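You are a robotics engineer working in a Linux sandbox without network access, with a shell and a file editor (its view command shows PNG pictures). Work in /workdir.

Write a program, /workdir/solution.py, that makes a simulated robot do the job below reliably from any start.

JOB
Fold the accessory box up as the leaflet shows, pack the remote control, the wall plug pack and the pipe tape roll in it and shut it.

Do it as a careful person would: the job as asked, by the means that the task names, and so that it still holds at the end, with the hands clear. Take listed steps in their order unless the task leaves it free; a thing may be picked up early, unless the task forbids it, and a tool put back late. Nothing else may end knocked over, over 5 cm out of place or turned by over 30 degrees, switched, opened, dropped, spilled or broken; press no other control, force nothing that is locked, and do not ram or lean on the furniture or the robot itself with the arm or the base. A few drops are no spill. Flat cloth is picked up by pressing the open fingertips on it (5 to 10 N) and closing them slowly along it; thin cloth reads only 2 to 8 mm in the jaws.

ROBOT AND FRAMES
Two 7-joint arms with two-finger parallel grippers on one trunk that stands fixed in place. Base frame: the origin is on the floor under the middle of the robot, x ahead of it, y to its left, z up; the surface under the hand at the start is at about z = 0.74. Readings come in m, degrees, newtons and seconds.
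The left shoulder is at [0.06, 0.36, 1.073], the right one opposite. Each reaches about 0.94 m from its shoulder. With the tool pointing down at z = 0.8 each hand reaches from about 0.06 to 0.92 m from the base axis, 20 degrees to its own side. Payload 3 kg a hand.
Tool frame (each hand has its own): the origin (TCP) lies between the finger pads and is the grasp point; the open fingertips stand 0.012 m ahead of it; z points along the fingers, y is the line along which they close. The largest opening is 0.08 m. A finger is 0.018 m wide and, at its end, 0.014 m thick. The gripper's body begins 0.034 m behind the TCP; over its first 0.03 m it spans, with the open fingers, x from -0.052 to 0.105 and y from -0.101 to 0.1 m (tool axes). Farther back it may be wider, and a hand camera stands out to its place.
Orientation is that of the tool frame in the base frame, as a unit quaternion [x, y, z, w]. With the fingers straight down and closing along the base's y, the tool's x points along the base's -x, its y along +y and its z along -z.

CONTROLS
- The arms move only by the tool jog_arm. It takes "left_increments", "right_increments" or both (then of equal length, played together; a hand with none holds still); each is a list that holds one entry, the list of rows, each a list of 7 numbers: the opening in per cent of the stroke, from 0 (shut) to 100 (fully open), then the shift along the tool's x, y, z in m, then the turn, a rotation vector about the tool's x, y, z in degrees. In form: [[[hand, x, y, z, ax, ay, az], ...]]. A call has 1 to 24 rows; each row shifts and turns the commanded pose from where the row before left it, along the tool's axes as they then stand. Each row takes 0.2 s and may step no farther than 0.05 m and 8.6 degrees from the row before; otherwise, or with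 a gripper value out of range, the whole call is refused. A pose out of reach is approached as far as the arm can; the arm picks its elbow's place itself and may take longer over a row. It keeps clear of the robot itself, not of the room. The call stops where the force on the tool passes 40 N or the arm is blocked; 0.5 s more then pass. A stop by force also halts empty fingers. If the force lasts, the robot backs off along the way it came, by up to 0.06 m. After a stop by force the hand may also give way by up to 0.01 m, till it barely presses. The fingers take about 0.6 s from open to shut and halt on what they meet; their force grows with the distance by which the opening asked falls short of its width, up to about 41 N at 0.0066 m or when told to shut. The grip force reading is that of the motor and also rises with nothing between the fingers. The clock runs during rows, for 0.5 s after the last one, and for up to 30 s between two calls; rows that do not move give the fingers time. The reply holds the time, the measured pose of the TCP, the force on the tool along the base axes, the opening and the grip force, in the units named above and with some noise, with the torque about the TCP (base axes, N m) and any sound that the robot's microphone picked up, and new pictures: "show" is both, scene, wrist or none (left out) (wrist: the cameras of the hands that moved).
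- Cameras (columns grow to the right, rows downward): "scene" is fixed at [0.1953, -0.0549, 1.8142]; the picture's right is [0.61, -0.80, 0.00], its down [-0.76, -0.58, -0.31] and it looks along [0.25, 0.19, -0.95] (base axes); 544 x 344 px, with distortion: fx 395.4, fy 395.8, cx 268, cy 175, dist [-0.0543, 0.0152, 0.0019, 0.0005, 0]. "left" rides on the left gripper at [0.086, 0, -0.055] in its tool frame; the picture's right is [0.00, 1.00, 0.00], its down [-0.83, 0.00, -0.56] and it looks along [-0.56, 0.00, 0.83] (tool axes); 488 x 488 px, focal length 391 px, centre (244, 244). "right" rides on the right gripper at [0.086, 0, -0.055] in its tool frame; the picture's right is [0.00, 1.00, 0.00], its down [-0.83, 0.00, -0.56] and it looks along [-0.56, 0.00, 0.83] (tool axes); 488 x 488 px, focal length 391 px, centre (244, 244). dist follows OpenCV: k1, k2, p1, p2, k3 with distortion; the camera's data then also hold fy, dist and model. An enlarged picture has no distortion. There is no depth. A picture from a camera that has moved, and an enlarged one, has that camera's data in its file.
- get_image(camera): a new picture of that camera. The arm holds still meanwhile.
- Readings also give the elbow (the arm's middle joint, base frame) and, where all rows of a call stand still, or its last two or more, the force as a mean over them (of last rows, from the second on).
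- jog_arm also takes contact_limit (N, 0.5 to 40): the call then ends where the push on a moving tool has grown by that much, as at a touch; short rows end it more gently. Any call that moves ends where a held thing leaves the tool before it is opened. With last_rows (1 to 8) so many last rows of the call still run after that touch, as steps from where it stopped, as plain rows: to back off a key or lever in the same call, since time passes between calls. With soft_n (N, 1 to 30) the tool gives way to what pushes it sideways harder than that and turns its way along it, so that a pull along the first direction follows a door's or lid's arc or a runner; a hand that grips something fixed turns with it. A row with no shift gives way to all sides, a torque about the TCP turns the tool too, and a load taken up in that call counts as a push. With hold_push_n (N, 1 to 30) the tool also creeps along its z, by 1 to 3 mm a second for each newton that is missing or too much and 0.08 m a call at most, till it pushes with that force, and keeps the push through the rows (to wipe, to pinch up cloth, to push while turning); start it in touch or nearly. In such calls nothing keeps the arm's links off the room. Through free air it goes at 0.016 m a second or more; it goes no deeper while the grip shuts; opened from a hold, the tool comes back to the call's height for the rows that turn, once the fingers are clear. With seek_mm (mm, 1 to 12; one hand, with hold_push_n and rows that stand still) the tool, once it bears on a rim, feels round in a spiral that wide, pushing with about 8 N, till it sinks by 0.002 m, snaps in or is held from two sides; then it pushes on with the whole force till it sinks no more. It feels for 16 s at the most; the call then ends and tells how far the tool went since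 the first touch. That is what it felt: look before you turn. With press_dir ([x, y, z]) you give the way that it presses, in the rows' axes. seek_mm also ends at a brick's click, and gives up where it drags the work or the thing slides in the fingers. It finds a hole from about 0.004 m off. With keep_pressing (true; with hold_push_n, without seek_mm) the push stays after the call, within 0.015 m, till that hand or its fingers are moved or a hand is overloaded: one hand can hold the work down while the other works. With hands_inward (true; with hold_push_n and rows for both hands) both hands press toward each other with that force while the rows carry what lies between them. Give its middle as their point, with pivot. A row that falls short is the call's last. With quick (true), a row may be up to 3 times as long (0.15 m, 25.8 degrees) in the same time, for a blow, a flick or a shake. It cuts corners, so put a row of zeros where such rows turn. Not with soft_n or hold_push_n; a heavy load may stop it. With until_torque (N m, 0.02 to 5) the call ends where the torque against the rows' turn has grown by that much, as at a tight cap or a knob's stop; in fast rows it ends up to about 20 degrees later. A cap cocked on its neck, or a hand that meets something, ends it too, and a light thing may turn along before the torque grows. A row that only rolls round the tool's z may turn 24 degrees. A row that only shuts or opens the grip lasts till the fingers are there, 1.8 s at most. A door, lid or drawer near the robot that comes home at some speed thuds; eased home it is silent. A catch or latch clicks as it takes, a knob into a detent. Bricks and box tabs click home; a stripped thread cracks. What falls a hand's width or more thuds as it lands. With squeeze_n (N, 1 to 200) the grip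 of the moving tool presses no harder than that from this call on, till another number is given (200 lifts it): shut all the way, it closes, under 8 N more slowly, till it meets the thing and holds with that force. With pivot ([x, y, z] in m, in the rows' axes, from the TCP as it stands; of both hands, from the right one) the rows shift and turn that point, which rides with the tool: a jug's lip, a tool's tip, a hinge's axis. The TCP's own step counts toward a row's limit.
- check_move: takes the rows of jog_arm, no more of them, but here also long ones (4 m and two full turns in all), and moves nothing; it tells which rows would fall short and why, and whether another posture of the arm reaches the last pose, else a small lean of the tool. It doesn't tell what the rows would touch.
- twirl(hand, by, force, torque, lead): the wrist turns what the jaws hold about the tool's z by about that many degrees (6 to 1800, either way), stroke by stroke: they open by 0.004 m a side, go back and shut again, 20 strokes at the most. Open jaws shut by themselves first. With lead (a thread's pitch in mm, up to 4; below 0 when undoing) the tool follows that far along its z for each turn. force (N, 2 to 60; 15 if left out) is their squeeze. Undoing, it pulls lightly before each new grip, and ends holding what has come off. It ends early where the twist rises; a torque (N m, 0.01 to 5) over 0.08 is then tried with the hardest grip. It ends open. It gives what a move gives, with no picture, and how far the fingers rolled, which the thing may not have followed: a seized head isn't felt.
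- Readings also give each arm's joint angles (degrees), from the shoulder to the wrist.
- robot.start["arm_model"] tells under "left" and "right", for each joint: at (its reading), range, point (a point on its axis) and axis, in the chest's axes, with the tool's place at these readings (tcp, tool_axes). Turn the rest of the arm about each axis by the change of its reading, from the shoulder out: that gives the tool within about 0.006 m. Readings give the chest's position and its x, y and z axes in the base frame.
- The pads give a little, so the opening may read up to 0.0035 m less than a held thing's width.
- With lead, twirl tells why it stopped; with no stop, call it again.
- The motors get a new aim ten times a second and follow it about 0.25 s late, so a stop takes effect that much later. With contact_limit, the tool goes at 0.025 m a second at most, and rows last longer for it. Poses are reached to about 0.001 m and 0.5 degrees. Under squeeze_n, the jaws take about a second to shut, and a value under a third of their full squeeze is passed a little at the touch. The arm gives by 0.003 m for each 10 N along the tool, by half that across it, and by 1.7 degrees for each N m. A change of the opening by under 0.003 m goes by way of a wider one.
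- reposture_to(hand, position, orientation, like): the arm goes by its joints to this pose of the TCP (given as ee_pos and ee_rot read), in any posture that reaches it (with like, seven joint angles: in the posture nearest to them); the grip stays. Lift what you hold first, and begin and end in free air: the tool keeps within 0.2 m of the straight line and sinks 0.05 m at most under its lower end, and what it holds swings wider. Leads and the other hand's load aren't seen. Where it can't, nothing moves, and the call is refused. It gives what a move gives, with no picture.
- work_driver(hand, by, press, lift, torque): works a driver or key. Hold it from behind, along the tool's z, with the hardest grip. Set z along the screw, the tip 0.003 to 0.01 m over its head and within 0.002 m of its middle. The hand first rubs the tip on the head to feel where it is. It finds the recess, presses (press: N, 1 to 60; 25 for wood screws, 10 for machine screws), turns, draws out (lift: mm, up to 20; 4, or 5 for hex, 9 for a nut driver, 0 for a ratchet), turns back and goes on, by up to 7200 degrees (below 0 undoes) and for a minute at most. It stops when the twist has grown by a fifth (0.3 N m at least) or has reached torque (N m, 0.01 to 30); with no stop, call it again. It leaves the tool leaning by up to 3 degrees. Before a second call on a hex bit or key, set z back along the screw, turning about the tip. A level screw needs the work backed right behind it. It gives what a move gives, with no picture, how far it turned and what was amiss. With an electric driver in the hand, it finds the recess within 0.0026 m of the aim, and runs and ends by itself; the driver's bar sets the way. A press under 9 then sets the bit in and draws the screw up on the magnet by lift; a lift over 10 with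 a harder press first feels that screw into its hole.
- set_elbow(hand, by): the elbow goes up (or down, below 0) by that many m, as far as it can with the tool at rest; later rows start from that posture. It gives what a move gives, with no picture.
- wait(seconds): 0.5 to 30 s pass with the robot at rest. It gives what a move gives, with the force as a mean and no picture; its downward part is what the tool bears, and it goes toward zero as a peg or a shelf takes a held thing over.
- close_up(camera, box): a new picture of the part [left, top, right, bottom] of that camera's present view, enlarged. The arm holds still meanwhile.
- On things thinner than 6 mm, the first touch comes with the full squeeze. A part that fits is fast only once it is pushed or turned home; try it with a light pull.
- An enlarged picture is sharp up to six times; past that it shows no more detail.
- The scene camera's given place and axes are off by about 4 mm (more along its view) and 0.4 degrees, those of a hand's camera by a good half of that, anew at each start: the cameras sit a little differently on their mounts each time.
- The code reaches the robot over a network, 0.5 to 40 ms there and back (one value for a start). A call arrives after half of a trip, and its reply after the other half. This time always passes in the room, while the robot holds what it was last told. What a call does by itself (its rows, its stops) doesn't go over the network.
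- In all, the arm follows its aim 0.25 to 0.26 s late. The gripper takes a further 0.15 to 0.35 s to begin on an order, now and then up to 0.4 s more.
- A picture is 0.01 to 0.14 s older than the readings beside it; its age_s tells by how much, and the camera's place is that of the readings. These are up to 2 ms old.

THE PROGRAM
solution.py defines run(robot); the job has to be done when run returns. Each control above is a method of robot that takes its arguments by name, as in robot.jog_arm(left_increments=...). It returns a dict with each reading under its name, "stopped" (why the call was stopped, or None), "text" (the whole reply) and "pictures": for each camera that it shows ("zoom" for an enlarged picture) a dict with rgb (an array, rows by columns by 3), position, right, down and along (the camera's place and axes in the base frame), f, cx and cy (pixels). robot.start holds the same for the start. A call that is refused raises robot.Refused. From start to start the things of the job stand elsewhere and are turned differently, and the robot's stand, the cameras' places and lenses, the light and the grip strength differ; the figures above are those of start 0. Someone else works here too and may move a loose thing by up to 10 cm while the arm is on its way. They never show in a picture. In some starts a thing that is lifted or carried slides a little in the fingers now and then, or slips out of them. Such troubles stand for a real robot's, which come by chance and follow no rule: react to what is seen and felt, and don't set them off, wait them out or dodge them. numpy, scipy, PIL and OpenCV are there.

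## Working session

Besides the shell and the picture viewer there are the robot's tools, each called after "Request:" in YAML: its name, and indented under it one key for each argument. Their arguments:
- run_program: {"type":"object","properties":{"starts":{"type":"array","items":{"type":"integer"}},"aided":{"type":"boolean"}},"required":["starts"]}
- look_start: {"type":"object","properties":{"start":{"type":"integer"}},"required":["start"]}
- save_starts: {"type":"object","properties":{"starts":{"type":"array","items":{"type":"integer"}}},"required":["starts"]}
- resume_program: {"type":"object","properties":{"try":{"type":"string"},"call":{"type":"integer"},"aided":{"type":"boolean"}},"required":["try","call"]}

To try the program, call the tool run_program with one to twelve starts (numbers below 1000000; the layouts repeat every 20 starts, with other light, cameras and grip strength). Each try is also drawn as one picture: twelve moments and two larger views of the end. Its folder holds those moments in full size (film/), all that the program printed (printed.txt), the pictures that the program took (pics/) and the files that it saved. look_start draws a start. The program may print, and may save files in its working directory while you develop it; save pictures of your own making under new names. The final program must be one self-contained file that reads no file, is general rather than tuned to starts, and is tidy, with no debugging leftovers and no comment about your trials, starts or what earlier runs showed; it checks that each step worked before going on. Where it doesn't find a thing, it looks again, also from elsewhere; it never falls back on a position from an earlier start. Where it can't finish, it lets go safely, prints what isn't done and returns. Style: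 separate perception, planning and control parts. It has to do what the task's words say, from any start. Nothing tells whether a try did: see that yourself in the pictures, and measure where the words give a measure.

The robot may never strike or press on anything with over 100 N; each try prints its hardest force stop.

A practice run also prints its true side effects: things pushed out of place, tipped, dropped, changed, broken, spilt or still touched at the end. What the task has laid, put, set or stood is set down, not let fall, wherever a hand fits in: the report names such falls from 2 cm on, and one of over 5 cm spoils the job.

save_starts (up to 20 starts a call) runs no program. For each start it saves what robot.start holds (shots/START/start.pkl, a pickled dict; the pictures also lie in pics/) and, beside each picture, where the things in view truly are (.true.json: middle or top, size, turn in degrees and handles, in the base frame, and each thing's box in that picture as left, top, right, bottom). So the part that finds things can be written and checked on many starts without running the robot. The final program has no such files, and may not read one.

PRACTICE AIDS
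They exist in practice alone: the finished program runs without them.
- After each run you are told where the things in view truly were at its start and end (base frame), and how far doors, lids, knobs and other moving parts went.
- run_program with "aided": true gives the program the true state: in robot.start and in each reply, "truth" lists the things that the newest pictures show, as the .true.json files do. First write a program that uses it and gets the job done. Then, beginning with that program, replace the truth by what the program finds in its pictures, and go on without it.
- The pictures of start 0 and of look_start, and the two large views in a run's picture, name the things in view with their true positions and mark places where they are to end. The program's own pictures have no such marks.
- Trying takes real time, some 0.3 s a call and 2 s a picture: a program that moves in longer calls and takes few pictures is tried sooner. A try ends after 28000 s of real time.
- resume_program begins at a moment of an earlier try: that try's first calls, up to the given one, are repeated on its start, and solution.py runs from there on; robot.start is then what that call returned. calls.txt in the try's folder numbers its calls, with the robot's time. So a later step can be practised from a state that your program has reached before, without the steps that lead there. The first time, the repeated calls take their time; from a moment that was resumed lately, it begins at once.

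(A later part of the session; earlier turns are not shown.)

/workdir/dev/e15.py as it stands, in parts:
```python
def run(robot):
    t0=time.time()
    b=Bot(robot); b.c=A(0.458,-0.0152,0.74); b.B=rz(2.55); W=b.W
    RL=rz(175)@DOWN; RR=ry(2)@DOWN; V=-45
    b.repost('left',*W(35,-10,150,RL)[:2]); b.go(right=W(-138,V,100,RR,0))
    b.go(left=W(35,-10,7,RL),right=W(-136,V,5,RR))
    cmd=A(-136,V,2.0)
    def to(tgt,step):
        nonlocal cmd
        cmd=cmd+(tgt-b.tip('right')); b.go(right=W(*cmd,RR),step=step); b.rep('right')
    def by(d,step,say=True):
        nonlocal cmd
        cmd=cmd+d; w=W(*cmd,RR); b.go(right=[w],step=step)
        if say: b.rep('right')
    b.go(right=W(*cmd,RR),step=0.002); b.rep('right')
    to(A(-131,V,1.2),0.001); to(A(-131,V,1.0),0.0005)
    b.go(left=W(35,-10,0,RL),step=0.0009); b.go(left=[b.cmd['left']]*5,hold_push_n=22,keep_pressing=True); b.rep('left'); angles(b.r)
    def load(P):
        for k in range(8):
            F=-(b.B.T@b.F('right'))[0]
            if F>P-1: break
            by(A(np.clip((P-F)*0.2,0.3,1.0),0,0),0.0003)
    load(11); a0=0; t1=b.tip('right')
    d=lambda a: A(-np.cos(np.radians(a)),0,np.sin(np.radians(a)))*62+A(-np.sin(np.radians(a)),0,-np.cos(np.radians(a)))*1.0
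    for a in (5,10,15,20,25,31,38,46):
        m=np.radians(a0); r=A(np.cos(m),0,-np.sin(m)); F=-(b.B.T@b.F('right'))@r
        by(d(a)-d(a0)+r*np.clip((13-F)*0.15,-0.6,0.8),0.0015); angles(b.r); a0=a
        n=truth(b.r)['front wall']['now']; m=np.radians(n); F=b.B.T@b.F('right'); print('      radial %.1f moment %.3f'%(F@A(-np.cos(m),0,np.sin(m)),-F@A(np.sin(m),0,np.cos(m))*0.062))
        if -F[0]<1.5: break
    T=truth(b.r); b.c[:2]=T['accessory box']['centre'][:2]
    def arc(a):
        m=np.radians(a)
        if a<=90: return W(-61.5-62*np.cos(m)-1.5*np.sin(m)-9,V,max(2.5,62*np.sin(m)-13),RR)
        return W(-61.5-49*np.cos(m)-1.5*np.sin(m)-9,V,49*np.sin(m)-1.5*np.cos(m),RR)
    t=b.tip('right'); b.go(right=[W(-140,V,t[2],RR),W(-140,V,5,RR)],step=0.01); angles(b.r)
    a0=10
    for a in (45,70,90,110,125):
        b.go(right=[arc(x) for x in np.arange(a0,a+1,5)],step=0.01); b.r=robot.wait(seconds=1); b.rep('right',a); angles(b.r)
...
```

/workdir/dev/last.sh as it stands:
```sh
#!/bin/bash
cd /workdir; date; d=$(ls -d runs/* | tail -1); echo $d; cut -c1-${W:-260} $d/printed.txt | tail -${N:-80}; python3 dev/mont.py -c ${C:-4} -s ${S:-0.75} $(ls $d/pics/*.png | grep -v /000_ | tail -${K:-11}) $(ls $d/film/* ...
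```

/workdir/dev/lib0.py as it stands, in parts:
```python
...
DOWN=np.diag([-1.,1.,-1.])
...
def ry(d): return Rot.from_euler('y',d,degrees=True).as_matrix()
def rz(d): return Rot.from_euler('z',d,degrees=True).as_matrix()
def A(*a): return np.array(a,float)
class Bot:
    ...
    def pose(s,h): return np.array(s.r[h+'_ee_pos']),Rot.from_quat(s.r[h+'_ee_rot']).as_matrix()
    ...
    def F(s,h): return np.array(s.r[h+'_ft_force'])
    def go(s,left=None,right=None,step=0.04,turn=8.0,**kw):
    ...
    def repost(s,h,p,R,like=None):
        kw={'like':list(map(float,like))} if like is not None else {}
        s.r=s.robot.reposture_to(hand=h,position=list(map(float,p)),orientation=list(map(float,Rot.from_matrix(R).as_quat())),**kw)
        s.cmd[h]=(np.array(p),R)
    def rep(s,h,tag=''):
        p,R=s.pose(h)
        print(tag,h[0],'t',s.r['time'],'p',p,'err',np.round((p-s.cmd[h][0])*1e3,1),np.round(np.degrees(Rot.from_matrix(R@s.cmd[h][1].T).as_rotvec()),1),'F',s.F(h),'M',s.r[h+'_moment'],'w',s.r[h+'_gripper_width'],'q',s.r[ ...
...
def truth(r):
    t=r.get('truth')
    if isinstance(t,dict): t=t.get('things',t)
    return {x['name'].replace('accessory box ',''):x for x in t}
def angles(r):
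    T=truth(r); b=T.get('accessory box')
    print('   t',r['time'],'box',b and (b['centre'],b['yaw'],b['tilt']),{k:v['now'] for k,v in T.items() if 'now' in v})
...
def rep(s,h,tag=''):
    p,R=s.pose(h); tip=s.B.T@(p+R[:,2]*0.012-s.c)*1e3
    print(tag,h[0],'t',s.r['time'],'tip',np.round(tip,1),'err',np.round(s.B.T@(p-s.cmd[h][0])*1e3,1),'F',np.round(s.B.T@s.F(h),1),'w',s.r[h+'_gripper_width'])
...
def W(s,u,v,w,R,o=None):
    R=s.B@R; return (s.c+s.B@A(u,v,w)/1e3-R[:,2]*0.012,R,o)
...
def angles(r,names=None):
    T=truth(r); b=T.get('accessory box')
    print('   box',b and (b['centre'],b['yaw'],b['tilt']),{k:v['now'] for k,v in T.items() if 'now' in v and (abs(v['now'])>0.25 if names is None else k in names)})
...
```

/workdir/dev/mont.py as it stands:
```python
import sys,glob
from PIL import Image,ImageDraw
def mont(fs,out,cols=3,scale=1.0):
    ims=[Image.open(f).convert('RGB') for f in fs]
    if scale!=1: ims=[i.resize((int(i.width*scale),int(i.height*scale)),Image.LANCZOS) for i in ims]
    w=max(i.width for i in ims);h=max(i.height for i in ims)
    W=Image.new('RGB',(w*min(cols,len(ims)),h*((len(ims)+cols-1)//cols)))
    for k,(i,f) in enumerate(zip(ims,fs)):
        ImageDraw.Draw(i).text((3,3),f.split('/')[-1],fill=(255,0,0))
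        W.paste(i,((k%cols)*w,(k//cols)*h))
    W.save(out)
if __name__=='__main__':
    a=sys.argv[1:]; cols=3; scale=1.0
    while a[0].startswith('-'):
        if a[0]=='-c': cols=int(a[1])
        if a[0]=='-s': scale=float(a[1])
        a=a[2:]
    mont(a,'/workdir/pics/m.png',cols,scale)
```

```bash
cd /workdir; grep -n "" runs/021_start1/calls.txt | sed -n 8,24p | cut -c1-200 | tr '\n' ';'
cat > dev/e16.py <<'E'
def run(robot):
    t0=time.time()
    b=Bot(robot); b.c=A(0.458,-0.0152,0.74); b.B=rz(2.55); W=b.W
    print(b.r['text'][:300]); print(b.r['right_joint angles'],b.r['left_joint angles'],b.r['right_elbow'],b.r['left_elbow'])
    p,R=b.pose('right')
    def chk(pts):
        rows=[];p0,R0=p,R
        for q,Rq,_ in pts:
            rows.append([0.,*map(float,R0.T@(q-p0)),*map(float,np.degrees(Rot.from_matrix(R0.T@Rq).as_rotvec()))]); p0,R0=q,Rq
        t=time.time(); r=robot.check_move(right_increments=[rows]); print(round(time.time()-t,2),r['text'][:700]); return r
    r=chk([W(u,-45,45,DOWN) for u in (-100,-90,-80,-70,-60)]); print(r.keys())
    for v in (-70,-100,-130): chk([W(-110,v,45,DOWN)]+[W(u,v,45,DOWN) for u in (-90,-70,-50,-30,-10,10)])
    chk([W(-110,-45,45,ry(-20)@DOWN)]+[W(u,-45,45,ry(-20)@DOWN) for u in (-90,-70,-50,-30,-10,10)])
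    b.go(right=W(-70,-45,45,DOWN),show='both'); print(b.r['text'][:400])
E
cat dev/lib0.py dev/e16.py > solution.py
```

```text
8:8 15.3 s jog_arm;9:9 16.7 s jog_arm;10:10 18.0 s jog_arm;11:11 18.9 s jog_arm;12:12 19.7 s jog_arm;13:13 20.6 s jog_arm;14:14 21.6 s jog_arm;15:15 23.7 s jog_arm;16:16 25.2 s wait;17:17 27.0 s jog_arm;18:18 28.5 s wait;19:19 29.9 s jog_arm;20:20 32.6 s jog_arm;21:21 34.1 s wait;22:22 35.5 s jog_arm;23:23 38.2 s jog_arm;24:24 39.8 s wait;
```

Request:
resume_program:
  try: "runs/021_start1"
  call: 17
  aided: true

```text
start 1: the program ran to its end; ended at 28 s after 6 calls; force stops 0; side effects: kit box is still touched; picture: runs/022_start1/film.png
truly, at the start (base frame, m): accessory box middle [0.458, -0.015, 0.741], turned -87.0 degrees; remote control middle [0.672, 0.346, 0.749], turned 169.0 degrees; accessory box inside top [0.462, -0.015, 0.743], turned -87.0 degrees; wall plug pack middle [0.729, -0.217, 0.751], turned 1.0 degrees; pipe tape roll middle [0.408, -0.331, 0.752], turned 105.0 degrees; accessory box left lid wing middle [0.638, 0.108, 0.741], turned to 0.0 degrees (shut 90.0, open 0.0); accessory box left back ear middle [0.544, 0.116, 0.741], turned to 0.0 degrees (shut 90.0, open 0.0); accessory box left inner wall middle [0.449, 0.189, 0.741], turned to 0.0 degrees (shut 90.0, open 0.0); accessory box left wall top middle [0.451, 0.155, 0.741], turned to 0.0 degrees (shut 90.0, open 0.0); accessory box left outer wall middle [0.452, 0.12, 0.741], turned to 0.0 degrees (shut 90.0, open 0.0); accessory box right inner wall middle [0.467, -0.219, 0.741], turned to 0.0 degrees (shut 90.0, open 0.0); accessory box lid middle [0.643, -0.007, 0.741], turned to -0.0 degrees (shut 90.0, open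 0.0); accessory box right wall top middle [0.466, -0.185, 0.741], turned to 0.0 degrees (shut 90.0, open 0.0); accessory box back wall middle [0.551, -0.011, 0.741], turned to -0.0 degrees (shut 90.0, open 0.0); accessory box tuck flap middle [0.73, -0.003, 0.741], turned to -0.0 degrees (shut 90.0, open 0.0); accessory box right outer wall middle [0.464, -0.15, 0.741], turned to 0.0 degrees (shut 90.0, open 0.0)
truly, at the end (base frame, m): accessory box middle [0.461, -0.015, 0.741], turned -87.0 degrees; remote control middle [0.672, 0.346, 0.749], turned 169.0 degrees; wall plug pack middle [0.729, -0.217, 0.751], turned 1.0 degrees; accessory box back wall middle [0.554, -0.011, 0.741], turned to 0.0 degrees (shut 90.0, open 0.0); accessory box front wall middle [0.369, -0.02, 0.742], turned to 0.9 degrees (shut 90.0, open 0.0); accessory box right front ear middle [0.376, -0.147, 0.742], turned to 0.0 degrees (shut 90.0, open 0.0); accessory box right outer wall middle [0.468, -0.15, 0.741], turned to 0.0 degrees (shut 90.0, open 0.0); accessory box right back ear middle [0.559, -0.138, 0.742], turned to 0.0 degrees (shut 90.0, open 0.0); accessory box left outer wall middle [0.455, 0.119, 0.742], turned to 0.1 degrees (shut 90.0, open 0.0); accessory box left back ear middle [0.547, 0.116, 0.742], turned to 0.0 degrees (shut 90.0, open 0.0); accessory box lid middle [0.645, -0.006, 0.742], turned to 0.0 degrees (shut 90.0, open 0.0); accessory box right wall top middle [0.469, -0.185, 0.742], turned to -0.0 degrees (shut 90.0, open 0.0); accessory box left front ear middle [0.363, 0.107, 0.742], turned to 0.0 degrees (shut 90.0, open 0.0); accessory box left wall top middle [0.453, 0.154, 0.742], turned to -0.0 degrees (shut 90.0, open 0.0); accessory box right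 lid wing middle [0.652, -0.122, 0.742], turned to 0.0 degrees (shut 90.0, open 0.0); accessory box left lid wing middle [0.641, 0.109, 0.742], turned to -0.0 degrees (shut 90.0, open 0.0)
truly, parts that move: accessory box left lid wing turns from 90 (shut) to 0 (open) degrees: 0 at the start, 0 to 0 on the way, -0 at the end; accessory box left back ear turns from 90 (shut) to 0 (open) degrees: 0 at the start, 0 to 0 on the way, 0 at the end; accessory box left inner wall turns from 90 (shut) to 0 (open) degrees: 0 at the start, 0 to 0 on the way, 0 at the end; accessory box left wall top turns from 90 (shut) to 0 (open) degrees: 0 at the start, 0 to 0 on the way, -0 at the end; accessory box left outer wall turns from 90 (shut) to 0 (open) degrees: 0 at the start, 0 to 0.1 on the way, 0.1 at the end; accessory box right inner wall turns from 90 (shut) to 0 (open) degrees: 0 at the start, 0 to 0 on the way, 0 at the end; accessory box lid turns from 90 (shut) to 0 (open) degrees: -0 at the start, -0 to -0 on the way, 0 at the end; accessory box right wall top turns from 90 (shut) to 0 (open) degrees: 0 at the start, 0 to 0 on the way, -0 at the end
time: 26.9
left_ee_pos: [0.4953, -0.0237, 0.7552]
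left_ee_rot: [1.0, -0.021, 0.003, 0.0]
left_ft_force: [-0.3, 3.6, 23.3]
left_still pressing with: 22
left_moment: [0.12, 0.06, 0.0]
left_gripper_width: 0.0802
left_grip_force: 0.0
left_joint angles: [-7.6, 54.1, 48.4, 113.4, -62.2, 43.3, -102.7]
left
[22.9, 16.4, 18.1, 150.0, -14.2, 16.1, 51.5] [-7.6, 54.1, 48.4, 113.4, -62.2, 43.3, -102.7] [0.2024, -0.2719, 1.355] [0.3545, 0.3381, 1.2149]
0.56 right hand would fall short: row 2, 3, 4, 5 (row 2: the arm would meet the other arm; short by 0.007 m and 0.0 degrees; no clear posture reaches the last pose from here; it does with the tool turned by [30.0, 1.0, 0.0] degrees about the base axes)
dict_keys(['stopped', 'text', 'right hand would fall short', 'truth', 'pictures'])
0.99 right hand would fall short: row 3, 4, 5, 6, 7 (row 3: the arm would meet the other arm; short by 0.004 m and 0.0 degrees; no clear posture reaches the last pose from here; it does with the tool turned by [1.0, -30.0, 0.0] degrees about the base axes)
0.67 right hand would fall short: row 6, 7 (row 6: the arm would meet the other arm; short by 0.019 m and 0.0 degrees; no clear posture reaches the last pose from here; it does with the tool turned by [22.0, -20.0, 0.0] degrees about the base axes)
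0.68 right hand would fall short: row 6, 7 (row 6: the arm would meet the other arm; short by 0.006 m and 0.0 degrees; no clear posture reaches the last pose from here; it does with the tool turned by [15.0, 1.0, 0.0] degrees about the base axes)
0.66 right hand would fall short: row 5, 6, 7 (row 5: the arm would meet the other arm; short by 0.014 m and 0.0 degrees; no clear posture reaches the last pose from here; it does with the tool turned by [1.0, -15.0, 0.0] degrees about the base axes)
time: 27.9
left_ee_pos: [0.4953, -0.0237, 0.7552]
left_ee_rot: [1.0, -0.021, 0.003, 0.0]
left_ft_force: [-0.2, 3.4, 22.7]
left_still pressing with: 22
left_moment: [0.13, 0.04, 0.01]
left_gripper_width: 0.0802
left_grip_force: 0.1
left_joint angles: [-7.6, 54.1, 48.4, 113.4, -62.2, 43.3, -102.7]
left_elbow: [0.3545, 0.3381, 1.2149]
right_ee_pos: [0.3599, -0.0643, 0.7953]
right_ee_rot: [-0.023, 1.0
```

```bash
cd /workdir; N=20 W=500 C=2 S=1.2 bash dev/last.sh | head -12
```

```text
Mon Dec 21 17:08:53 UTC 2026
runs/022_start1
left
[22.9, 16.4, 18.1, 150.0, -14.2, 16.1, 51.5] [-7.6, 54.1, 48.4, 113.4, -62.2, 43.3, -102.7] [0.2024, -0.2719, 1.355] [0.3545, 0.3381, 1.2149]
0.56 right hand would fall short: row 2, 3, 4, 5 (row 2: the arm would meet the other arm; short by 0.007 m and 0.0 degrees; no clear posture reaches the last pose from here; it does with the tool turned by [30.0, 1.0, 0.0] degrees about the base axes)
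dict_keys(['stopped', 'text', 'right hand would fall short', 'truth', 'pictures'])
0.99 right hand would fall short: row 3, 4, 5, 6, 7 (row 3: the arm would meet the other arm; short by 0.004 m and 0.0 degrees; no clear posture reaches the last pose from here; it does with the tool turned by [1.0, -30.0, 0.0] degrees about the base axes)
0.67 right hand would fall short: row 6, 7 (row 6: the arm would meet the other arm; short by 0.019 m and 0.0 degrees; no clear posture reaches the last pose from here; it does with the tool turned by [22.0, -20.0, 0.0] degrees about the base axes)
0.68 right hand would fall short: row 6, 7 (row 6: the arm would meet the other arm; short by 0.006 m and 0.0 degrees; no clear posture reaches the last pose from here; it does with the tool turned by [15.0, 1.0, 0.0] degrees about the base axes)
0.66 right hand would fall short: row 5, 6, 7 (row 5: the arm would meet the other arm; short by 0.014 m and 0.0 degrees; no clear posture reaches the last pose from here; it does with the tool turned by [1.0, -15.0, 0.0] degrees about the base axes)
time: 27.9
left_ee_pos: [0.4953, -0.0237, 0.7552]
```

View /workdir/pics/m.png

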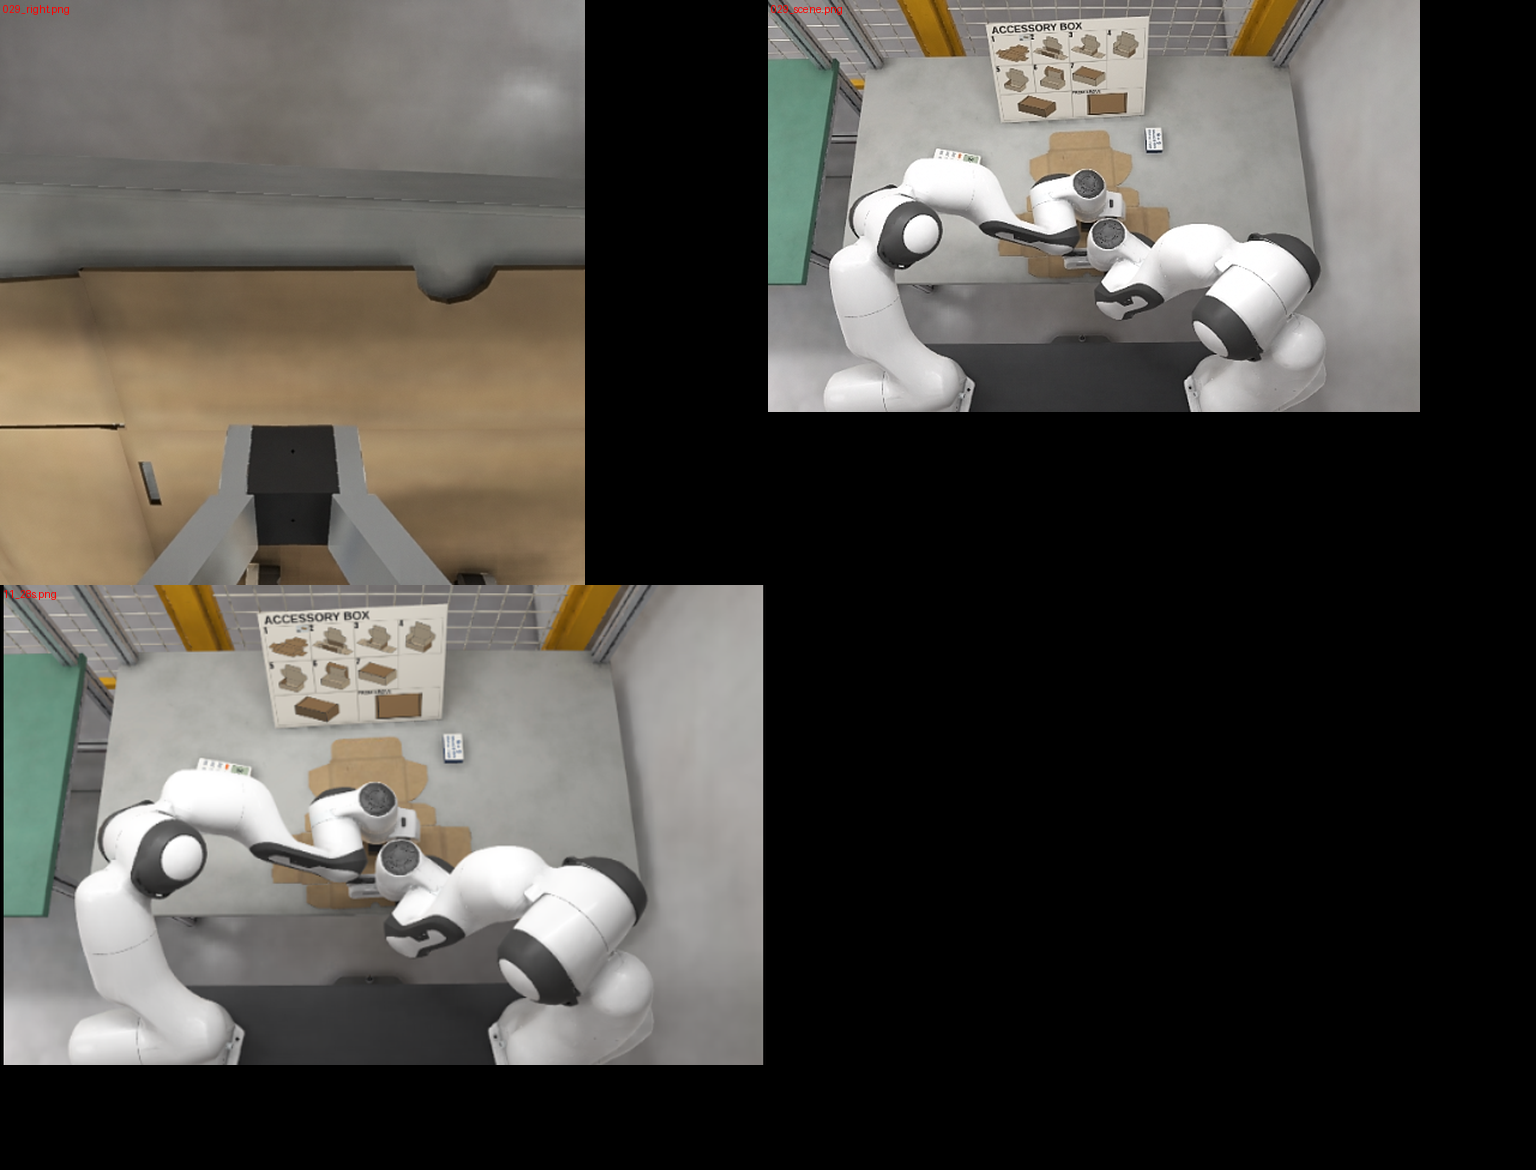

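```bash
cd /workdir
python3 - <<'E'
s=open('dev/e15.py').read()
s=s.replace("RL=rz(175)@DOWN","RL=ry(25)@DOWN").replace("b.repost('left',*W(35,-10,150,RL)[:2]); b.go(right=W(-138,V,100,RR,0))","b.go(left=W(35,-10,150,RL),right=W(-138,V,100,RR,0))")
s=s.replace("W(35,-10,7,RL),right","W(35,-10,10,RL),right")
s=s.replace("to(A(-131,V,1.2),0.001); to(A(-131,V,1.0),0.0005)","to(A(-131,V,1.6),0.001); to(A(-131,V,1.2),0.0005)")
s=s.replace("b.go(left=W(35,-10,0,RL),step=0.0009); b.go(left=[b.cmd['left']]*5,hold_push_n=22,keep_pressing=True); b.rep('left'); angles(b.r)",
"""pc=A(35,-10,2.0); b.go(left=W(*pc,RL),step=0.0009); b.rep('left')
    for k in range(5):
        e=A(4,0,22)-b.B.T@b.F('left')
        if np.linalg.norm(e)<2.5: break
        pc=pc-e*A(0.2,0.2,0.3); b.go(left=W(*pc,RL),step=0.0009); b.rep('left')""")
s=s.replace("        if -F[0]<1.5: break","        b.rep('left')\n        if -F[0]<1.5: break")
s=s.replace("    T=truth(b.r); b.c[:2]","    if a<30: return\n    T=truth(b.r); b.c[:2]")
open('dev/e15.py','w').write(s)
E
cat dev/lib0.py dev/e15.py > solution.py; cd dev; MUJOCO_GL=osmesa timeout 20 python3 -c "
import mujoco
m=mujoco.MjModel.from_xml_string('<mujoco><worldbody><geom size=\"1\"/></worldbody></mujoco>'); r=mujoco.Renderer(m,100,100); print('osmesa ok')" 2>&1 | tail -1; MUJOCO_GL=egl timeout 20 python3 -c "
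import mujoco
m=mujoco.MjModel.from_xml_string('<mujoco><worldbody><geom size=\"1\"/></worldbody></mujoco>'); r=mujoco.Renderer(m,100,100); print('egl ok')" 2>&1 | tail -1
```

```text
AttributeError: 'NoneType' object has no attribute 'glGetError'
AttributeError: 'NoneType' object has no attribute 'eglQueryString'
```

Request:
run_program:
  starts: [1]
  aided: true

```text
start 1: the program ran to its end; ended at 32 s after 24 calls; force stops 0; side effects: kit box is still touched; picture: runs/023_start1/film.png
truly, at the start (base frame, m): accessory box middle [0.458, -0.015, 0.741], turned -87.0 degrees; remote control middle [0.672, 0.346, 0.749], turned 169.0 degrees; accessory box inside top [0.462, -0.015, 0.743], turned -87.0 degrees; wall plug pack middle [0.729, -0.217, 0.751], turned 1.0 degrees; pipe tape roll middle [0.408, -0.331, 0.752], turned 105.0 degrees; accessory box left lid wing middle [0.638, 0.108, 0.741], turned to 0.0 degrees (shut 90.0, open 0.0); accessory box left back ear middle [0.544, 0.116, 0.741], turned to 0.0 degrees (shut 90.0, open 0.0); accessory box left inner wall middle [0.449, 0.189, 0.741], turned to 0.0 degrees (shut 90.0, open 0.0); accessory box left wall top middle [0.451, 0.155, 0.741], turned to 0.0 degrees (shut 90.0, open 0.0); accessory box left outer wall middle [0.452, 0.12, 0.741], turned to 0.0 degrees (shut 90.0, open 0.0); accessory box right inner wall middle [0.467, -0.219, 0.741], turned to 0.0 degrees (shut 90.0, open 0.0); accessory box lid middle [0.643, -0.007, 0.741], turned to -0.0 degrees (shut 90.0, open 0.0); accessory box right wall top middle [0.466, -0.185, 0.741], turned to 0.0 degrees (shut 90.0, open 0.0); accessory box back wall middle [0.551, -0.011, 0.741], turned to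 -0.0 degrees (shut 90.0, open 0.0); accessory box tuck flap middle [0.73, -0.003, 0.741], turned to -0.0 degrees (shut 90.0, open 0.0); accessory box right outer wall middle [0.464, -0.15, 0.741], turned to 0.0 degrees (shut 90.0, open 0.0)
truly, at the end (base frame, m): accessory box middle [0.462, -0.016, 0.741], turned -87.0 degrees; remote control middle [0.672, 0.346, 0.749], turned 169.0 degrees; wall plug pack middle [0.729, -0.217, 0.751], turned 1.0 degrees; accessory box back wall middle [0.555, -0.01, 0.741], turned to 0.0 degrees (shut 90.0, open 0.0); accessory box front wall middle [0.37, -0.021, 0.742], turned to 0.1 degrees (shut 90.0, open 0.0); accessory box right front ear middle [0.378, -0.148, 0.742], turned to 0.0 degrees (shut 90.0, open 0.0); accessory box right back ear middle [0.561, -0.138, 0.742], turned to 0.0 degrees (shut 90.0, open 0.0); accessory box right outer wall middle [0.47, -0.151, 0.742], turned to 0.0 degrees (shut 90.0, open 0.0); accessory box left back ear middle [0.546, 0.117, 0.742], turned to 0.0 degrees (shut 90.0, open 0.0); accessory box lid middle [0.646, -0.005, 0.742], turned to -0.0 degrees (shut 90.0, open 0.0); accessory box left outer wall middle [0.454, 0.119, 0.742], turned to 0.0 degrees (shut 90.0, open 0.0); accessory box right wall top middle [0.472, -0.185, 0.742], turned to -0.0 degrees (shut 90.0, open 0.0); accessory box left front ear middle [0.363, 0.106, 0.742], turned to 0.0 degrees (shut 90.0, open 0.0); accessory box right lid wing middle [0.654, -0.12, 0.742], turned to 0.0 degrees (shut 90.0, open 0.0); accessory box left wall top middle [0.452, 0.154, 0.742], turned to -0.0 degrees (shut 90.0, open 0.0); accessory box left lid wing middle [0.641, 0.11, 0.742], turned to 0.0 degrees (shut 90.0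, open 0.0)
truly, parts that move: accessory box left lid wing turns from 90 (shut) to 0 (open) degrees: 0 at the start, 0 to 0 on the way, 0 at the end; accessory box left back ear turns from 90 (shut) to 0 (open) degrees: 0 at the start, 0 to 0 on the way, 0 at the end; accessory box left inner wall turns from 90 (shut) to 0 (open) degrees: 0 at the start, 0 to 0 on the way, 0 at the end; accessory box left wall top turns from 90 (shut) to 0 (open) degrees: 0 at the start, 0 to 0 on the way, -0 at the end; accessory box left outer wall turns from 90 (shut) to 0 (open) degrees: 0 at the start, 0 to 0 on the way, 0 at the end; accessory box right inner wall turns from 90 (shut) to 0 (open) degrees: 0 at the start, 0 to 0 on the way, 0 at the end; accessory box lid turns from 90 (shut) to 0 (open) degrees: -0 at the start, -0 to -0 on the way, -0 at the end; accessory box right wall top turns from 90 (shut) to 0 (open) degrees: 0 at the start, 0 to 0 on the way, -0 at the end
5.5    1. ] err [1.  0.4 0.4] F [-0.  -0.2  0.3] w 0.0
 l t 9.8 tip [ 34.4 -10.3   6.7] err [-0.6 -0.3  4.7] F [-3.9  3.  13.5] w 0.0801
 l t 11.2 tip [ 34.5 -10.4   6.7] err [ 1.1 -1.   7.3] F [-4.8  2.6 17.6] w 0.0801
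 l t 12.3 tip [ 34.6 -10.4   6.6] err [ 2.8 -1.5  8.5] F [-4.5  1.6 21.4] w 0.0801
 l t 13.3 tip [ 34.5 -10.3   6.7] err [ 4.4 -1.7  8.8] F [-0.5 -1.1 16.9] w 0.0801
 l t 14.2 tip [ 34.4 -10.4   6.6] err [ 5.3 -1.6 10.2] F [ 1.6  1.3 20.9] w 0.0801
 l t 15.0 tip [ 34.5 -10.3   6.5] err [ 5.7 -1.9 10.5] F [ 3.9 -1.7 21.8] w 0.0801
 r t 16.3 tip [-130.8  -45.2    1. ] err [-0.4  0.8  0.4] F [ 0.3 -0.  -0.2] w 0.0
 r t 17.7 tip [-130.2  -45.2    1.2] err [-0.8  0.7  0.6] F [0.  0.4 0. ] w 0.0
 r t 19.0 tip [-129.8  -45.2    1.3] err [-1.4  0.7  0.7] F [-1.4  0.1  0.2] w 0.0
 r t 20.4 tip [-129.8  -45.2    0.8] err [-2.4  0.7  0.2] F [-2.8 -0.1  3. ] w 0.0
 r t 21.7 tip [-129.7  -45.2    0.8] err [-3.3  0.7  0.2] F [-5.3  0.8  0. ] w 0.0
 r t 23.0 tip [-129.7  -45.3    0.8] err [-4.4  0.6  0.2] F [-8.6 -0.3  1.5] w 0.0
 r t 24.0 tip [-129.7  -45.3    0.8] err [-4.8  0.6  0.2] F [-7.8  0.3  1.5] w 0.0
 r t 25.1 tip [-129.5  -45.1    0.9] err [-5.3  0.8  0.3] F [-9.5  1.1  1.8] w 0.0
 r t 26.5 tip [-128.7  -46.     5.6] err [-5.1 -0.  -0.4] F [-9.4  1.1 -0.8] w 0.0
   box ([0.462, -0.016, 0.741], -87.0, 0) {'front wall': 4.2}
      radial 9.3 moment 0.092
 l t 26.5 tip [ 34.9 -10.4   6.5] err [ 6.1 -1.9 10.5] F [ 5.6 -2.5 21.4] w 0.0801
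 r t 27.8 tip [-128.4  -45.9    9.8] err [-6.   0.1 -1.5] F [-11.3  -0.5  -1.1] w 0.0
   box ([0.462, -0.016, 0.741], -87.0, 0) {'front wall': 8.1}
      radial 11.1 moment 0.167
 l t 27.8 tip [ 34.9 -10.4   6.5] err [ 6.1 -1.9 10.5] F [ 6.6 -2.1 21.4] w 0.0801
 r t 29.2 tip [-126.9  -45.8   14.5] err [-5.8  0.1 -2.1] F [-10.6  -0.2   0.2] w 0.0
   box ([0.462, -0.016, 0.741], -87.0, 0) {'front wall': 12.2}
      radial 10.4 moment 0.127
 l t 29.2 tip [ 35.4 -10.4   6.6] err [ 6.6 -1.9 10.6] F [ 7.2 -0.8 21.3] w 0.0801
 r t 30.5 tip [-125.7  -45.8   19.8] err [-6.6  0.1 -1.8] F [-10.9  -0.4  -2.4] w 0.0
   box ([0.462, -0.016, 0.742], -87.0, 0) {'front wall': 15.1}
      radial 9.9 moment 0.320
 l t 30.5 tip [ 35.4 -10.5   6.6] err [ 6.6 -1.9 10.6] F [ 6.2 -1.5 20.8] w 0.0801
 r t 31.9 tip [-118.3  -44.8   26.7] err [-1.8  1.1  0.2] F [ 0.6  0.1 -0.9] w 0.0
   box ([0.462, -0.016, 0.741], -87.0, 0) {}
      radial -0.6 moment 0.056
 l t 31.9 tip [ 35.4 -10.4   6.6] err [ 6.6 -1.9 10.6] F [ 6.6 -1.9 21.6] w 0.0801
```

```bash
cd /workdir; cut -c1-140 $(ls -d runs/* | tail -1)/printed.txt | head -42
```

```text
 r t 4.8 tip [-135.7  -44.5    2. ] err [0.3 0.5 0. ] F [-0.5  0.7 -1.1] w 0.0
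 r t 6.3 tip [-130.9  -44.6    2.2] err [0.3 0.9 0.6] F [-0.4 -0.2  0.4] w 0.0
 r t 7.5 tip [-130.3  -45.5    1. ] err [1.  0.4 0.4] F [-0.  -0.2  0.3] w 0.0
 l t 9.8 tip [ 34.4 -10.3   6.7] err [-0.6 -0.3  4.7] F [-3.9  3.  13.5] w 0.0801
 l t 11.2 tip [ 34.5 -10.4   6.7] err [ 1.1 -1.   7.3] F [-4.8  2.6 17.6] w 0.0801
 l t 12.3 tip [ 34.6 -10.4   6.6] err [ 2.8 -1.5  8.5] F [-4.5  1.6 21.4] w 0.0801
 l t 13.3 tip [ 34.5 -10.3   6.7] err [ 4.4 -1.7  8.8] F [-0.5 -1.1 16.9] w 0.0801
 l t 14.2 tip [ 34.4 -10.4   6.6] err [ 5.3 -1.6 10.2] F [ 1.6  1.3 20.9] w 0.0801
 l t 15.0 tip [ 34.5 -10.3   6.5] err [ 5.7 -1.9 10.5] F [ 3.9 -1.7 21.8] w 0.0801
 r t 16.3 tip [-130.8  -45.2    1. ] err [-0.4  0.8  0.4] F [ 0.3 -0.  -0.2] w 0.0
 r t 17.7 tip [-130.2  -45.2    1.2] err [-0.8  0.7  0.6] F [0.  0.4 0. ] w 0.0
 r t 19.0 tip [-129.8  -45.2    1.3] err [-1.4  0.7  0.7] F [-1.4  0.1  0.2] w 0.0
 r t 20.4 tip [-129.8  -45.2    0.8] err [-2.4  0.7  0.2] F [-2.8 -0.1  3. ] w 0.0
 r t 21.7 tip [-129.7  -45.2    0.8] err [-3.3  0.7  0.2] F [-5.3  0.8  0. ] w 0.0
 r t 23.0 tip [-129.7  -45.3    0.8] err [-4.4  0.6  0.2] F [-8.6 -0.3  1.5] w 0.0
 r t 24.0 tip [-129.7  -45.3    0.8] err [-4.8  0.6  0.2] F [-7.8  0.3  1.5] w 0.0
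 r t 25.1 tip [-129.5  -45.1    0.9] err [-5.3  0.8  0.3] F [-9.5  1.1  1.8] w 0.0
 r t 26.5 tip [-128.7  -46.     5.6] err [-5.1 -0.  -0.4] F [-9.4  1.1 -0.8] w 0.0
   box ([0.462, -0.016, 0.741], -87.0, 0) {'front wall': 4.2}
      radial 9.3 moment 0.092
 l t 26.5 tip [ 34.9 -10.4   6.5] err [ 6.1 -1.9 10.5] F [ 5.6 -2.5 21.4] w 0.0801
 r t 27.8 tip [-128.4  -45.9    9.8] err [-6.   0.1 -1.5] F [-11.3  -0.5  -1.1] w 0.0
   box ([0.462, -0.016, 0.741], -87.0, 0) {'front wall': 8.1}
      radial 11.1 moment 0.167
 l t 27.8 tip [ 34.9 -10.4   6.5] err [ 6.1 -1.9 10.5] F [ 6.6 -2.1 21.4] w 0.0801
 r t 29.2 tip [-126.9  -45.8   14.5] err [-5.8  0.1 -2.1] F [-10.6  -0.2   0.2] w 0.0
   box ([0.462, -0.016, 0.741], -87.0, 0) {'front wall': 12.2}
      radial 10.4 moment 0.127
 l t 29.2 tip [ 35.4 -10.4   6.6] err [ 6.6 -1.9 10.6] F [ 7.2 -0.8 21.3] w 0.0801
 r t 30.5 tip [-125.7  -45.8   19.8] err [-6.6  0.1 -1.8] F [-10.9  -0.4  -2.4] w 0.0
   box ([0.462, -0.016, 0.742], -87.0, 0) {'front wall': 15.1}
      radial 9.9 moment 0.320
 l t 30.5 tip [ 35.4 -10.5   6.6] err [ 6.6 -1.9 10.6] F [ 6.2 -1.5 20.8] w 0.0801
 r t 31.9 tip [-118.3  -44.8   26.7] err [-1.8  1.1  0.2] F [ 0.6  0.1 -0.9] w 0.0
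   box ([0.462, -0.016, 0.741], -87.0, 0) {}
      radial -0.6 moment 0.056
 l t 31.9 tip [ 35.4 -10.4   6.6] err [ 6.6 -1.9 10.6] F [ 6.6 -1.9 21.6] w 0.0801
```

```bash
cd /workdir
python3 - <<'E'
s=open('dev/e15.py').read()
s=s.replace("pc=A(35,-10,2.0); b.go(left=W(*pc,RL),step=0.0009); b.rep('left')","b.go(left=W(35,-10,5,RL),step=0.0009); pc=A(29,-8.5,-3.5); b.go(left=W(*pc,RL),step=0.002); b.rep('left')")
s=s.replace("e=A(4,0,22)","e=A(7,0,25)").replace("A(0.2,0.2,0.3)","A(0.4,0.4,0.45)").replace("b.go(left=W(*pc,RL),step=0.0009)","b.go(left=W(*pc,RL),step=0.002)")
s=s.replace("by(A(np.clip((P-F)*0.2,0.3,1.0),0,0),0.0003)","by(A(np.clip((P-F)*0.45,0.3,2.0 if F<3 else 4),0,0),0.0004 if F<3 else 0.001)")
s=s.replace("load(11)","load(17)").replace("(5,10,15,20,25,31,38,46)","(8,14,20,28,37,46,55)").replace("np.clip((13-F)*0.15,-0.6,0.8),0.0015","np.clip((17-F)*0.4,-2,2),0.002")
open('dev/e15.py','w').write(s)
E
cat dev/lib0.py dev/e15.py > solution.py
```

```text
(no output)
```

Request:
run_program:
  starts: [1]
  aided: true

```text
start 1: the program ran to its end; ended at 66 s after 36 calls; force stops 0; side effects: kit box is still touched; picture: runs/024_start1/film.png
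truly, at the start (base frame, m): accessory box middle [0.458, -0.015, 0.741], turned -87.0 degrees; remote control middle [0.672, 0.346, 0.749], turned 169.0 degrees; accessory box inside top [0.462, -0.015, 0.743], turned -87.0 degrees; wall plug pack middle [0.729, -0.217, 0.751], turned 1.0 degrees; pipe tape roll middle [0.408, -0.331, 0.752], turned 105.0 degrees; accessory box left lid wing middle [0.638, 0.108, 0.741], turned to 0.0 degrees (shut 90.0, open 0.0); accessory box left back ear middle [0.544, 0.116, 0.741], turned to 0.0 degrees (shut 90.0, open 0.0); accessory box left inner wall middle [0.449, 0.189, 0.741], turned to 0.0 degrees (shut 90.0, open 0.0); accessory box left wall top middle [0.451, 0.155, 0.741], turned to 0.0 degrees (shut 90.0, open 0.0); accessory box left outer wall middle [0.452, 0.12, 0.741], turned to 0.0 degrees (shut 90.0, open 0.0); accessory box right inner wall middle [0.467, -0.219, 0.741], turned to 0.0 degrees (shut 90.0, open 0.0); accessory box lid middle [0.643, -0.007, 0.741], turned to -0.0 degrees (shut 90.0, open 0.0); accessory box right wall top middle [0.466, -0.185, 0.741], turned to 0.0 degrees (shut 90.0, open 0.0); accessory box back wall middle [0.551, -0.011, 0.741], turned to -0.0 degrees (shut 90.0, open 0.0); accessory box tuck flap middle [0.73, -0.003, 0.741], turned to -0.0 degrees (shut 90.0, open 0.0); accessory box right outer wall middle [0.464, -0.15, 0.741], turned to 0.0 degrees (shut 90.0, open 0.0)
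truly, at the end (base frame, m): accessory box middle [0.462, -0.015, 0.741], turned -87.0 degrees; remote control middle [0.672, 0.346, 0.749], turned 169.0 degrees; wall plug pack middle [0.729, -0.217, 0.751], turned 1.0 degrees; accessory box back wall middle [0.555, -0.009, 0.741], turned to 0.0 degrees (shut 90.0, open 0.0); accessory box front wall middle [0.375, -0.02, 0.759], turned to 33.7 degrees (shut 90.0, open 0.0); accessory box right front ear middle [0.383, -0.147, 0.758], turned to -0.0 degrees (shut 90.0, open 0.0); accessory box right outer wall middle [0.47, -0.15, 0.741], turned to 0.0 degrees (shut 90.0, open 0.0); accessory box right back ear middle [0.561, -0.137, 0.742], turned to 0.0 degrees (shut 90.0, open 0.0); accessory box left back ear middle [0.546, 0.118, 0.742], turned to 0.0 degrees (shut 90.0, open 0.0); accessory box lid middle [0.646, -0.004, 0.742], turned to -0.0 degrees (shut 90.0, open 0.0); accessory box left outer wall middle [0.454, 0.12, 0.741], turned to 0.0 degrees (shut 90.0, open 0.0); accessory box right wall top middle [0.472, -0.184, 0.742], turned to -0.0 degrees (shut 90.0, open 0.0); accessory box left front ear middle [0.368, 0.107, 0.758], turned to -0.0 degrees (shut 90.0, open 0.0); accessory box right lid wing middle [0.654, -0.119, 0.742], turned to 0.0 degrees (shut 90.0, open 0.0); accessory box left wall top middle [0.452, 0.155, 0.742], turned to -0.0 degrees (shut 90.0, open 0.0); accessory box left lid wing middle [0.64, 0.111, 0.742], turned to 0.0 degrees (shut 90.0, open 0.0)
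truly, parts that move: accessory box left lid wing turns from 90 (shut) to 0 (open) degrees: 0 at the start, 0 to 0 on the way, 0 at the end; accessory box left back ear turns from 90 (shut) to 0 (open) degrees: 0 at the start, 0 to 0 on the way, 0 at the end; accessory box left inner wall turns from 90 (shut) to 0 (open) degrees: 0 at the start, 0 to 0 on the way, 0 at the end; accessory box left wall top turns from 90 (shut) to 0 (open) degrees: 0 at the start, 0 to 0 on the way, -0 at the end; accessory box left outer wall turns from 90 (shut) to 0 (open) degrees: 0 at the start, 0 to 0 on the way, 0 at the end; accessory box right inner wall turns from 90 (shut) to 0 (open) degrees: 0 at the start, 0 to 0 on the way, 0 at the end; accessory box lid turns from 90 (shut) to 0 (open) degrees: -0 at the start, -0 to -0 on the way, -0 at the end; accessory box right wall top turns from 90 (shut) to 0 (open) degrees: 0 at the start, 0 to 0 on the way, -0 at the end
, -87.0, 0) {'front wall': 17.3}
      radial 17.4 moment 0.291
 l t 21.8 tip [ 36.3 -10.1   6.6] err [ 9.6 -1.8 12.6] F [ 9.9 -1.3 23. ] w 0.0798
 r t 23.3 tip [-120.4  -45.9   28.8] err [-7.2 -0.7 -1.2] F [-17.4  -0.9   4.1] w 0.0
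   box ([0.464, -0.015, 0.741], -86.0, 0) {'front wall': 26.1}
      radial 17.4 moment 0.245
 l t 23.3 tip [36.8 -9.9  6.6] err [10.1 -1.7 12.6] F [11.3 -0.6 23.1] w 0.0798
 r t 24.9 tip [-114.2  -45.6   39.2] err [-6.1 -0.5  0.9] F [-16.7  -2.2   7.9] w 0.0
   box ([0.464, -0.015, 0.741], -86.0, 0) {'front wall': 37.0}
      radial 18.1 moment 0.232
 l t 24.9 tip [36.7 -9.9  6.6] err [10.  -1.7 12.6] F [10.5 -1.7 23.7] w 0.0798
 r t 26.4 tip [-107.6  -45.5   46.8] err [-5.4 -0.4  0.8] F [-11.   -2.5   6.1] w 0.0
   box ([0.464, -0.015, 0.741], -86.0, 0) {'front wall': 46.1}
      radial 12.0 moment 0.230
 l t 26.4 tip [36.8 -9.9  6.6] err [10.1 -1.7 12.6] F [10.9 -0.5 24.5] w 0.0798
 r t 28.1 tip [-98.4 -45.1  54.4] err [-5.1 -0.   3.5] F [-13.1  -3.2  12.6] w 0.0
   box ([0.464, -0.015, 0.741], -86.0, 0) {'front wall': 56.8}
      radial 17.7 moment 0.250
 l t 28.1 tip [36.7 -9.8  6.6] err [10.  -1.6 12.6] F [10.1 -0.3 23.7] w 0.0798
   box ([0.463, -0.015, 0.741], -87.0, 0) {'front wall': 24.5}
45 r t 34.4 tip [-117.8  -43.8   30.7] err [-2.4  1.2 -0.1] F [-3.   1.4 -0.3] w 0.0
   box ([0.463, -0.015, 0.741], -87.0, 0) {'front wall': 43.8}
      moment 0.144
70 r t 37.7 tip [-100.1  -43.9   44. ] err [-7.   1.1 -1.3] F [-6.4  0.3  3.7] w 0.0
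   box ([0.463, -0.015, 0.741], -87.0, 0) {'front wall': 63.9}
      moment 0.255
   box ([0.463, -0.015, 0.741], -87.0, 0) {'front wall': 32.0}
90 r t 43.3 tip [-101.1  -44.2   44.4] err [-29.1   0.8  -4.6] F [-6.1  0.4  2.8] w 0.0
   box ([0.463, -0.015, 0.741], -87.0, 0) {'front wall': 63.2}
      moment 0.204
   box ([0.463, -0.015, 0.741], -87.0, 0) {'front wall': 33.7}
110 r t 48.9 tip [-99.1 -45.3  43.1] err [-44.   -0.4  -3.5] F [ 0.3  0.3 -0.5] w 0.0
   box ([0.462, -0.015, 0.741], -87.0, 0) {'front wall': 33.7}
      moment 0.012
   box ([0.462, -0.015, 0.741], -87.0, 0) {'front wall': 33.7}
125 r t 54.5 tip [-99.  -44.9  42.6] err [-55.4   0.    1.6] F [ 0.1  0.3 -1.3] w 0.0
   box ([0.462, -0.015, 0.741], -87.0, 0) {'front wall': 33.7}
      moment 0.050
   box ([0.462, -0.015, 0.741], -87.0, 0) {'front wall': 33.7}
   box ([0.462, -0.015, 0.741], -87.0, 0) {'front wall': 33.7}
 l t 66.4 tip [28.9 -9.7  6.3] err [ 8.3 -1.6 12.3] F [ 6.4  0.8 25.5] w 0.0798
91.83969926834106
```

```bash
cd /workdir; cut -c1-120 $(ls -d runs/* | tail -1)/printed.txt | head -40
```

```text
 r t 4.7 tip [-135.6  -44.5    1.8] err [ 0.4  0.5 -0.2] F [ 0.2 -0.   0.2] w 0.0
 r t 6.2 tip [-131.3  -45.5    1.8] err [0.1 0.  0. ] F [-0.6 -0.3  0.4] w 0.0
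 r t 7.2 tip [-130.7  -44.4    1.3] err [0.3 0.6 0.1] F [-0.2 -0.1  0.5] w 0.0
 l t 10.6 tip [ 34.3 -10.2   6.6] err [ 5.1 -1.8 10.1] F [ 2.3 -1.  22.9] w 0.0798
 l t 11.6 tip [ 34.2 -10.2   6.5] err [ 6.9 -1.3 11.1] F [ 5.4  1.8 21.8] w 0.0798
 l t 12.3 tip [ 34.2 -10.2   6.4] err [ 7.6 -2.1 12.4] F [ 5.2 -0.3 25.4] w 0.0798
 r t 13.9 tip [-129.9  -44.5    0.7] err [-0.9  0.5 -0.5] F [-2.3  1.3 -0.1] w 0.0
 r t 15.4 tip [-129.9  -44.6    0.6] err [-2.8  0.5 -0.6] F [-7.7  1.   2. ] w 0.0
 r t 16.8 tip [-129.3  -44.9    0.7] err [-6.2  0.2 -0.5] F [-15.    0.1   4. ] w 0.0
 r t 17.5 tip [-128.9  -45.     0.6] err [-6.7  0.  -0.6] F [-17.3  -1.7   5.3] w 0.0
 r t 19.1 tip [-128.1  -45.4    8.3] err [-6.1 -0.3 -1.5] F [-13.3  -0.   -0.7] w 0.0
   box ([0.462, -0.015, 0.741], -87.0, 0) {'front wall': 6.9}
      radial 13.1 moment 0.142
 l t 19.1 tip [ 35.2 -10.1   6.4] err [ 8.6 -1.9 12.4] F [ 6.7 -0.4 25. ] w 0.0798
 r t 20.4 tip [-126.7  -46.3   13.8] err [-7.5 -1.2 -2.2] F [-15.5  -0.6  -1.7] w 0.0
   box ([0.463, -0.015, 0.741], -87.0, 0) {'front wall': 11.9}
      radial 14.9 moment 0.302
 l t 20.4 tip [ 35.7 -10.2   6.4] err [ 9.1 -1.9 12.4] F [ 7.7 -0.9 24.4] w 0.0798
 r t 21.8 tip [-124.6  -46.    19.7] err [-8.  -0.9 -2.3] F [-18.   -2.2   0.7] w 0.0
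   box ([0.463, -0.015, 0.741], -87.0, 0) {'front wall': 17.3}
      radial 17.4 moment 0.291
 l t 21.8 tip [ 36.3 -10.1   6.6] err [ 9.6 -1.8 12.6] F [ 9.9 -1.3 23. ] w 0.0798
 r t 23.3 tip [-120.4  -45.9   28.8] err [-7.2 -0.7 -1.2] F [-17.4  -0.9   4.1] w 0.0
   box ([0.464, -0.015, 0.741], -86.0, 0) {'front wall': 26.1}
      radial 17.4 moment 0.245
 l t 23.3 tip [36.8 -9.9  6.6] err [10.1 -1.7 12.6] F [11.3 -0.6 23.1] w 0.0798
 r t 24.9 tip [-114.2  -45.6   39.2] err [-6.1 -0.5  0.9] F [-16.7  -2.2   7.9] w 0.0
   box ([0.464, -0.015, 0.741], -86.0, 0) {'front wall': 37.0}
      radial 18.1 moment 0.232
 l t 24.9 tip [36.7 -9.9  6.6] err [10.  -1.7 12.6] F [10.5 -1.7 23.7] w 0.0798
 r t 26.4 tip [-107.6  -45.5   46.8] err [-5.4 -0.4  0.8] F [-11.   -2.5   6.1] w 0.0
   box ([0.464, -0.015, 0.741], -86.0, 0) {'front wall': 46.1}
      radial 12.0 moment 0.230
 l t 26.4 tip [36.8 -9.9  6.6] err [10.1 -1.7 12.6] F [10.9 -0.5 24.5] w 0.0798
 r t 28.1 tip [-98.4 -45.1  54.4] err [-5.1 -0.   3.5] F [-13.1  -3.2  12.6] w 0.0
   box ([0.464, -0.015, 0.741], -86.0, 0) {'front wall': 56.8}
      radial 17.7 moment 0.250
 l t 28.1 tip [36.7 -9.8  6.6] err [10.  -1.6 12.6] F [10.1 -0.3 23.7] w 0.0798
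   box ([0.463, -0.015, 0.741], -87.0, 0) {'front wall': 24.5}
45 r t 34.4 tip [-117.8  -43.8   30.7] err [-2.4  1.2 -0.1] F [-3.   1.4 -0.3] w 0.0
```

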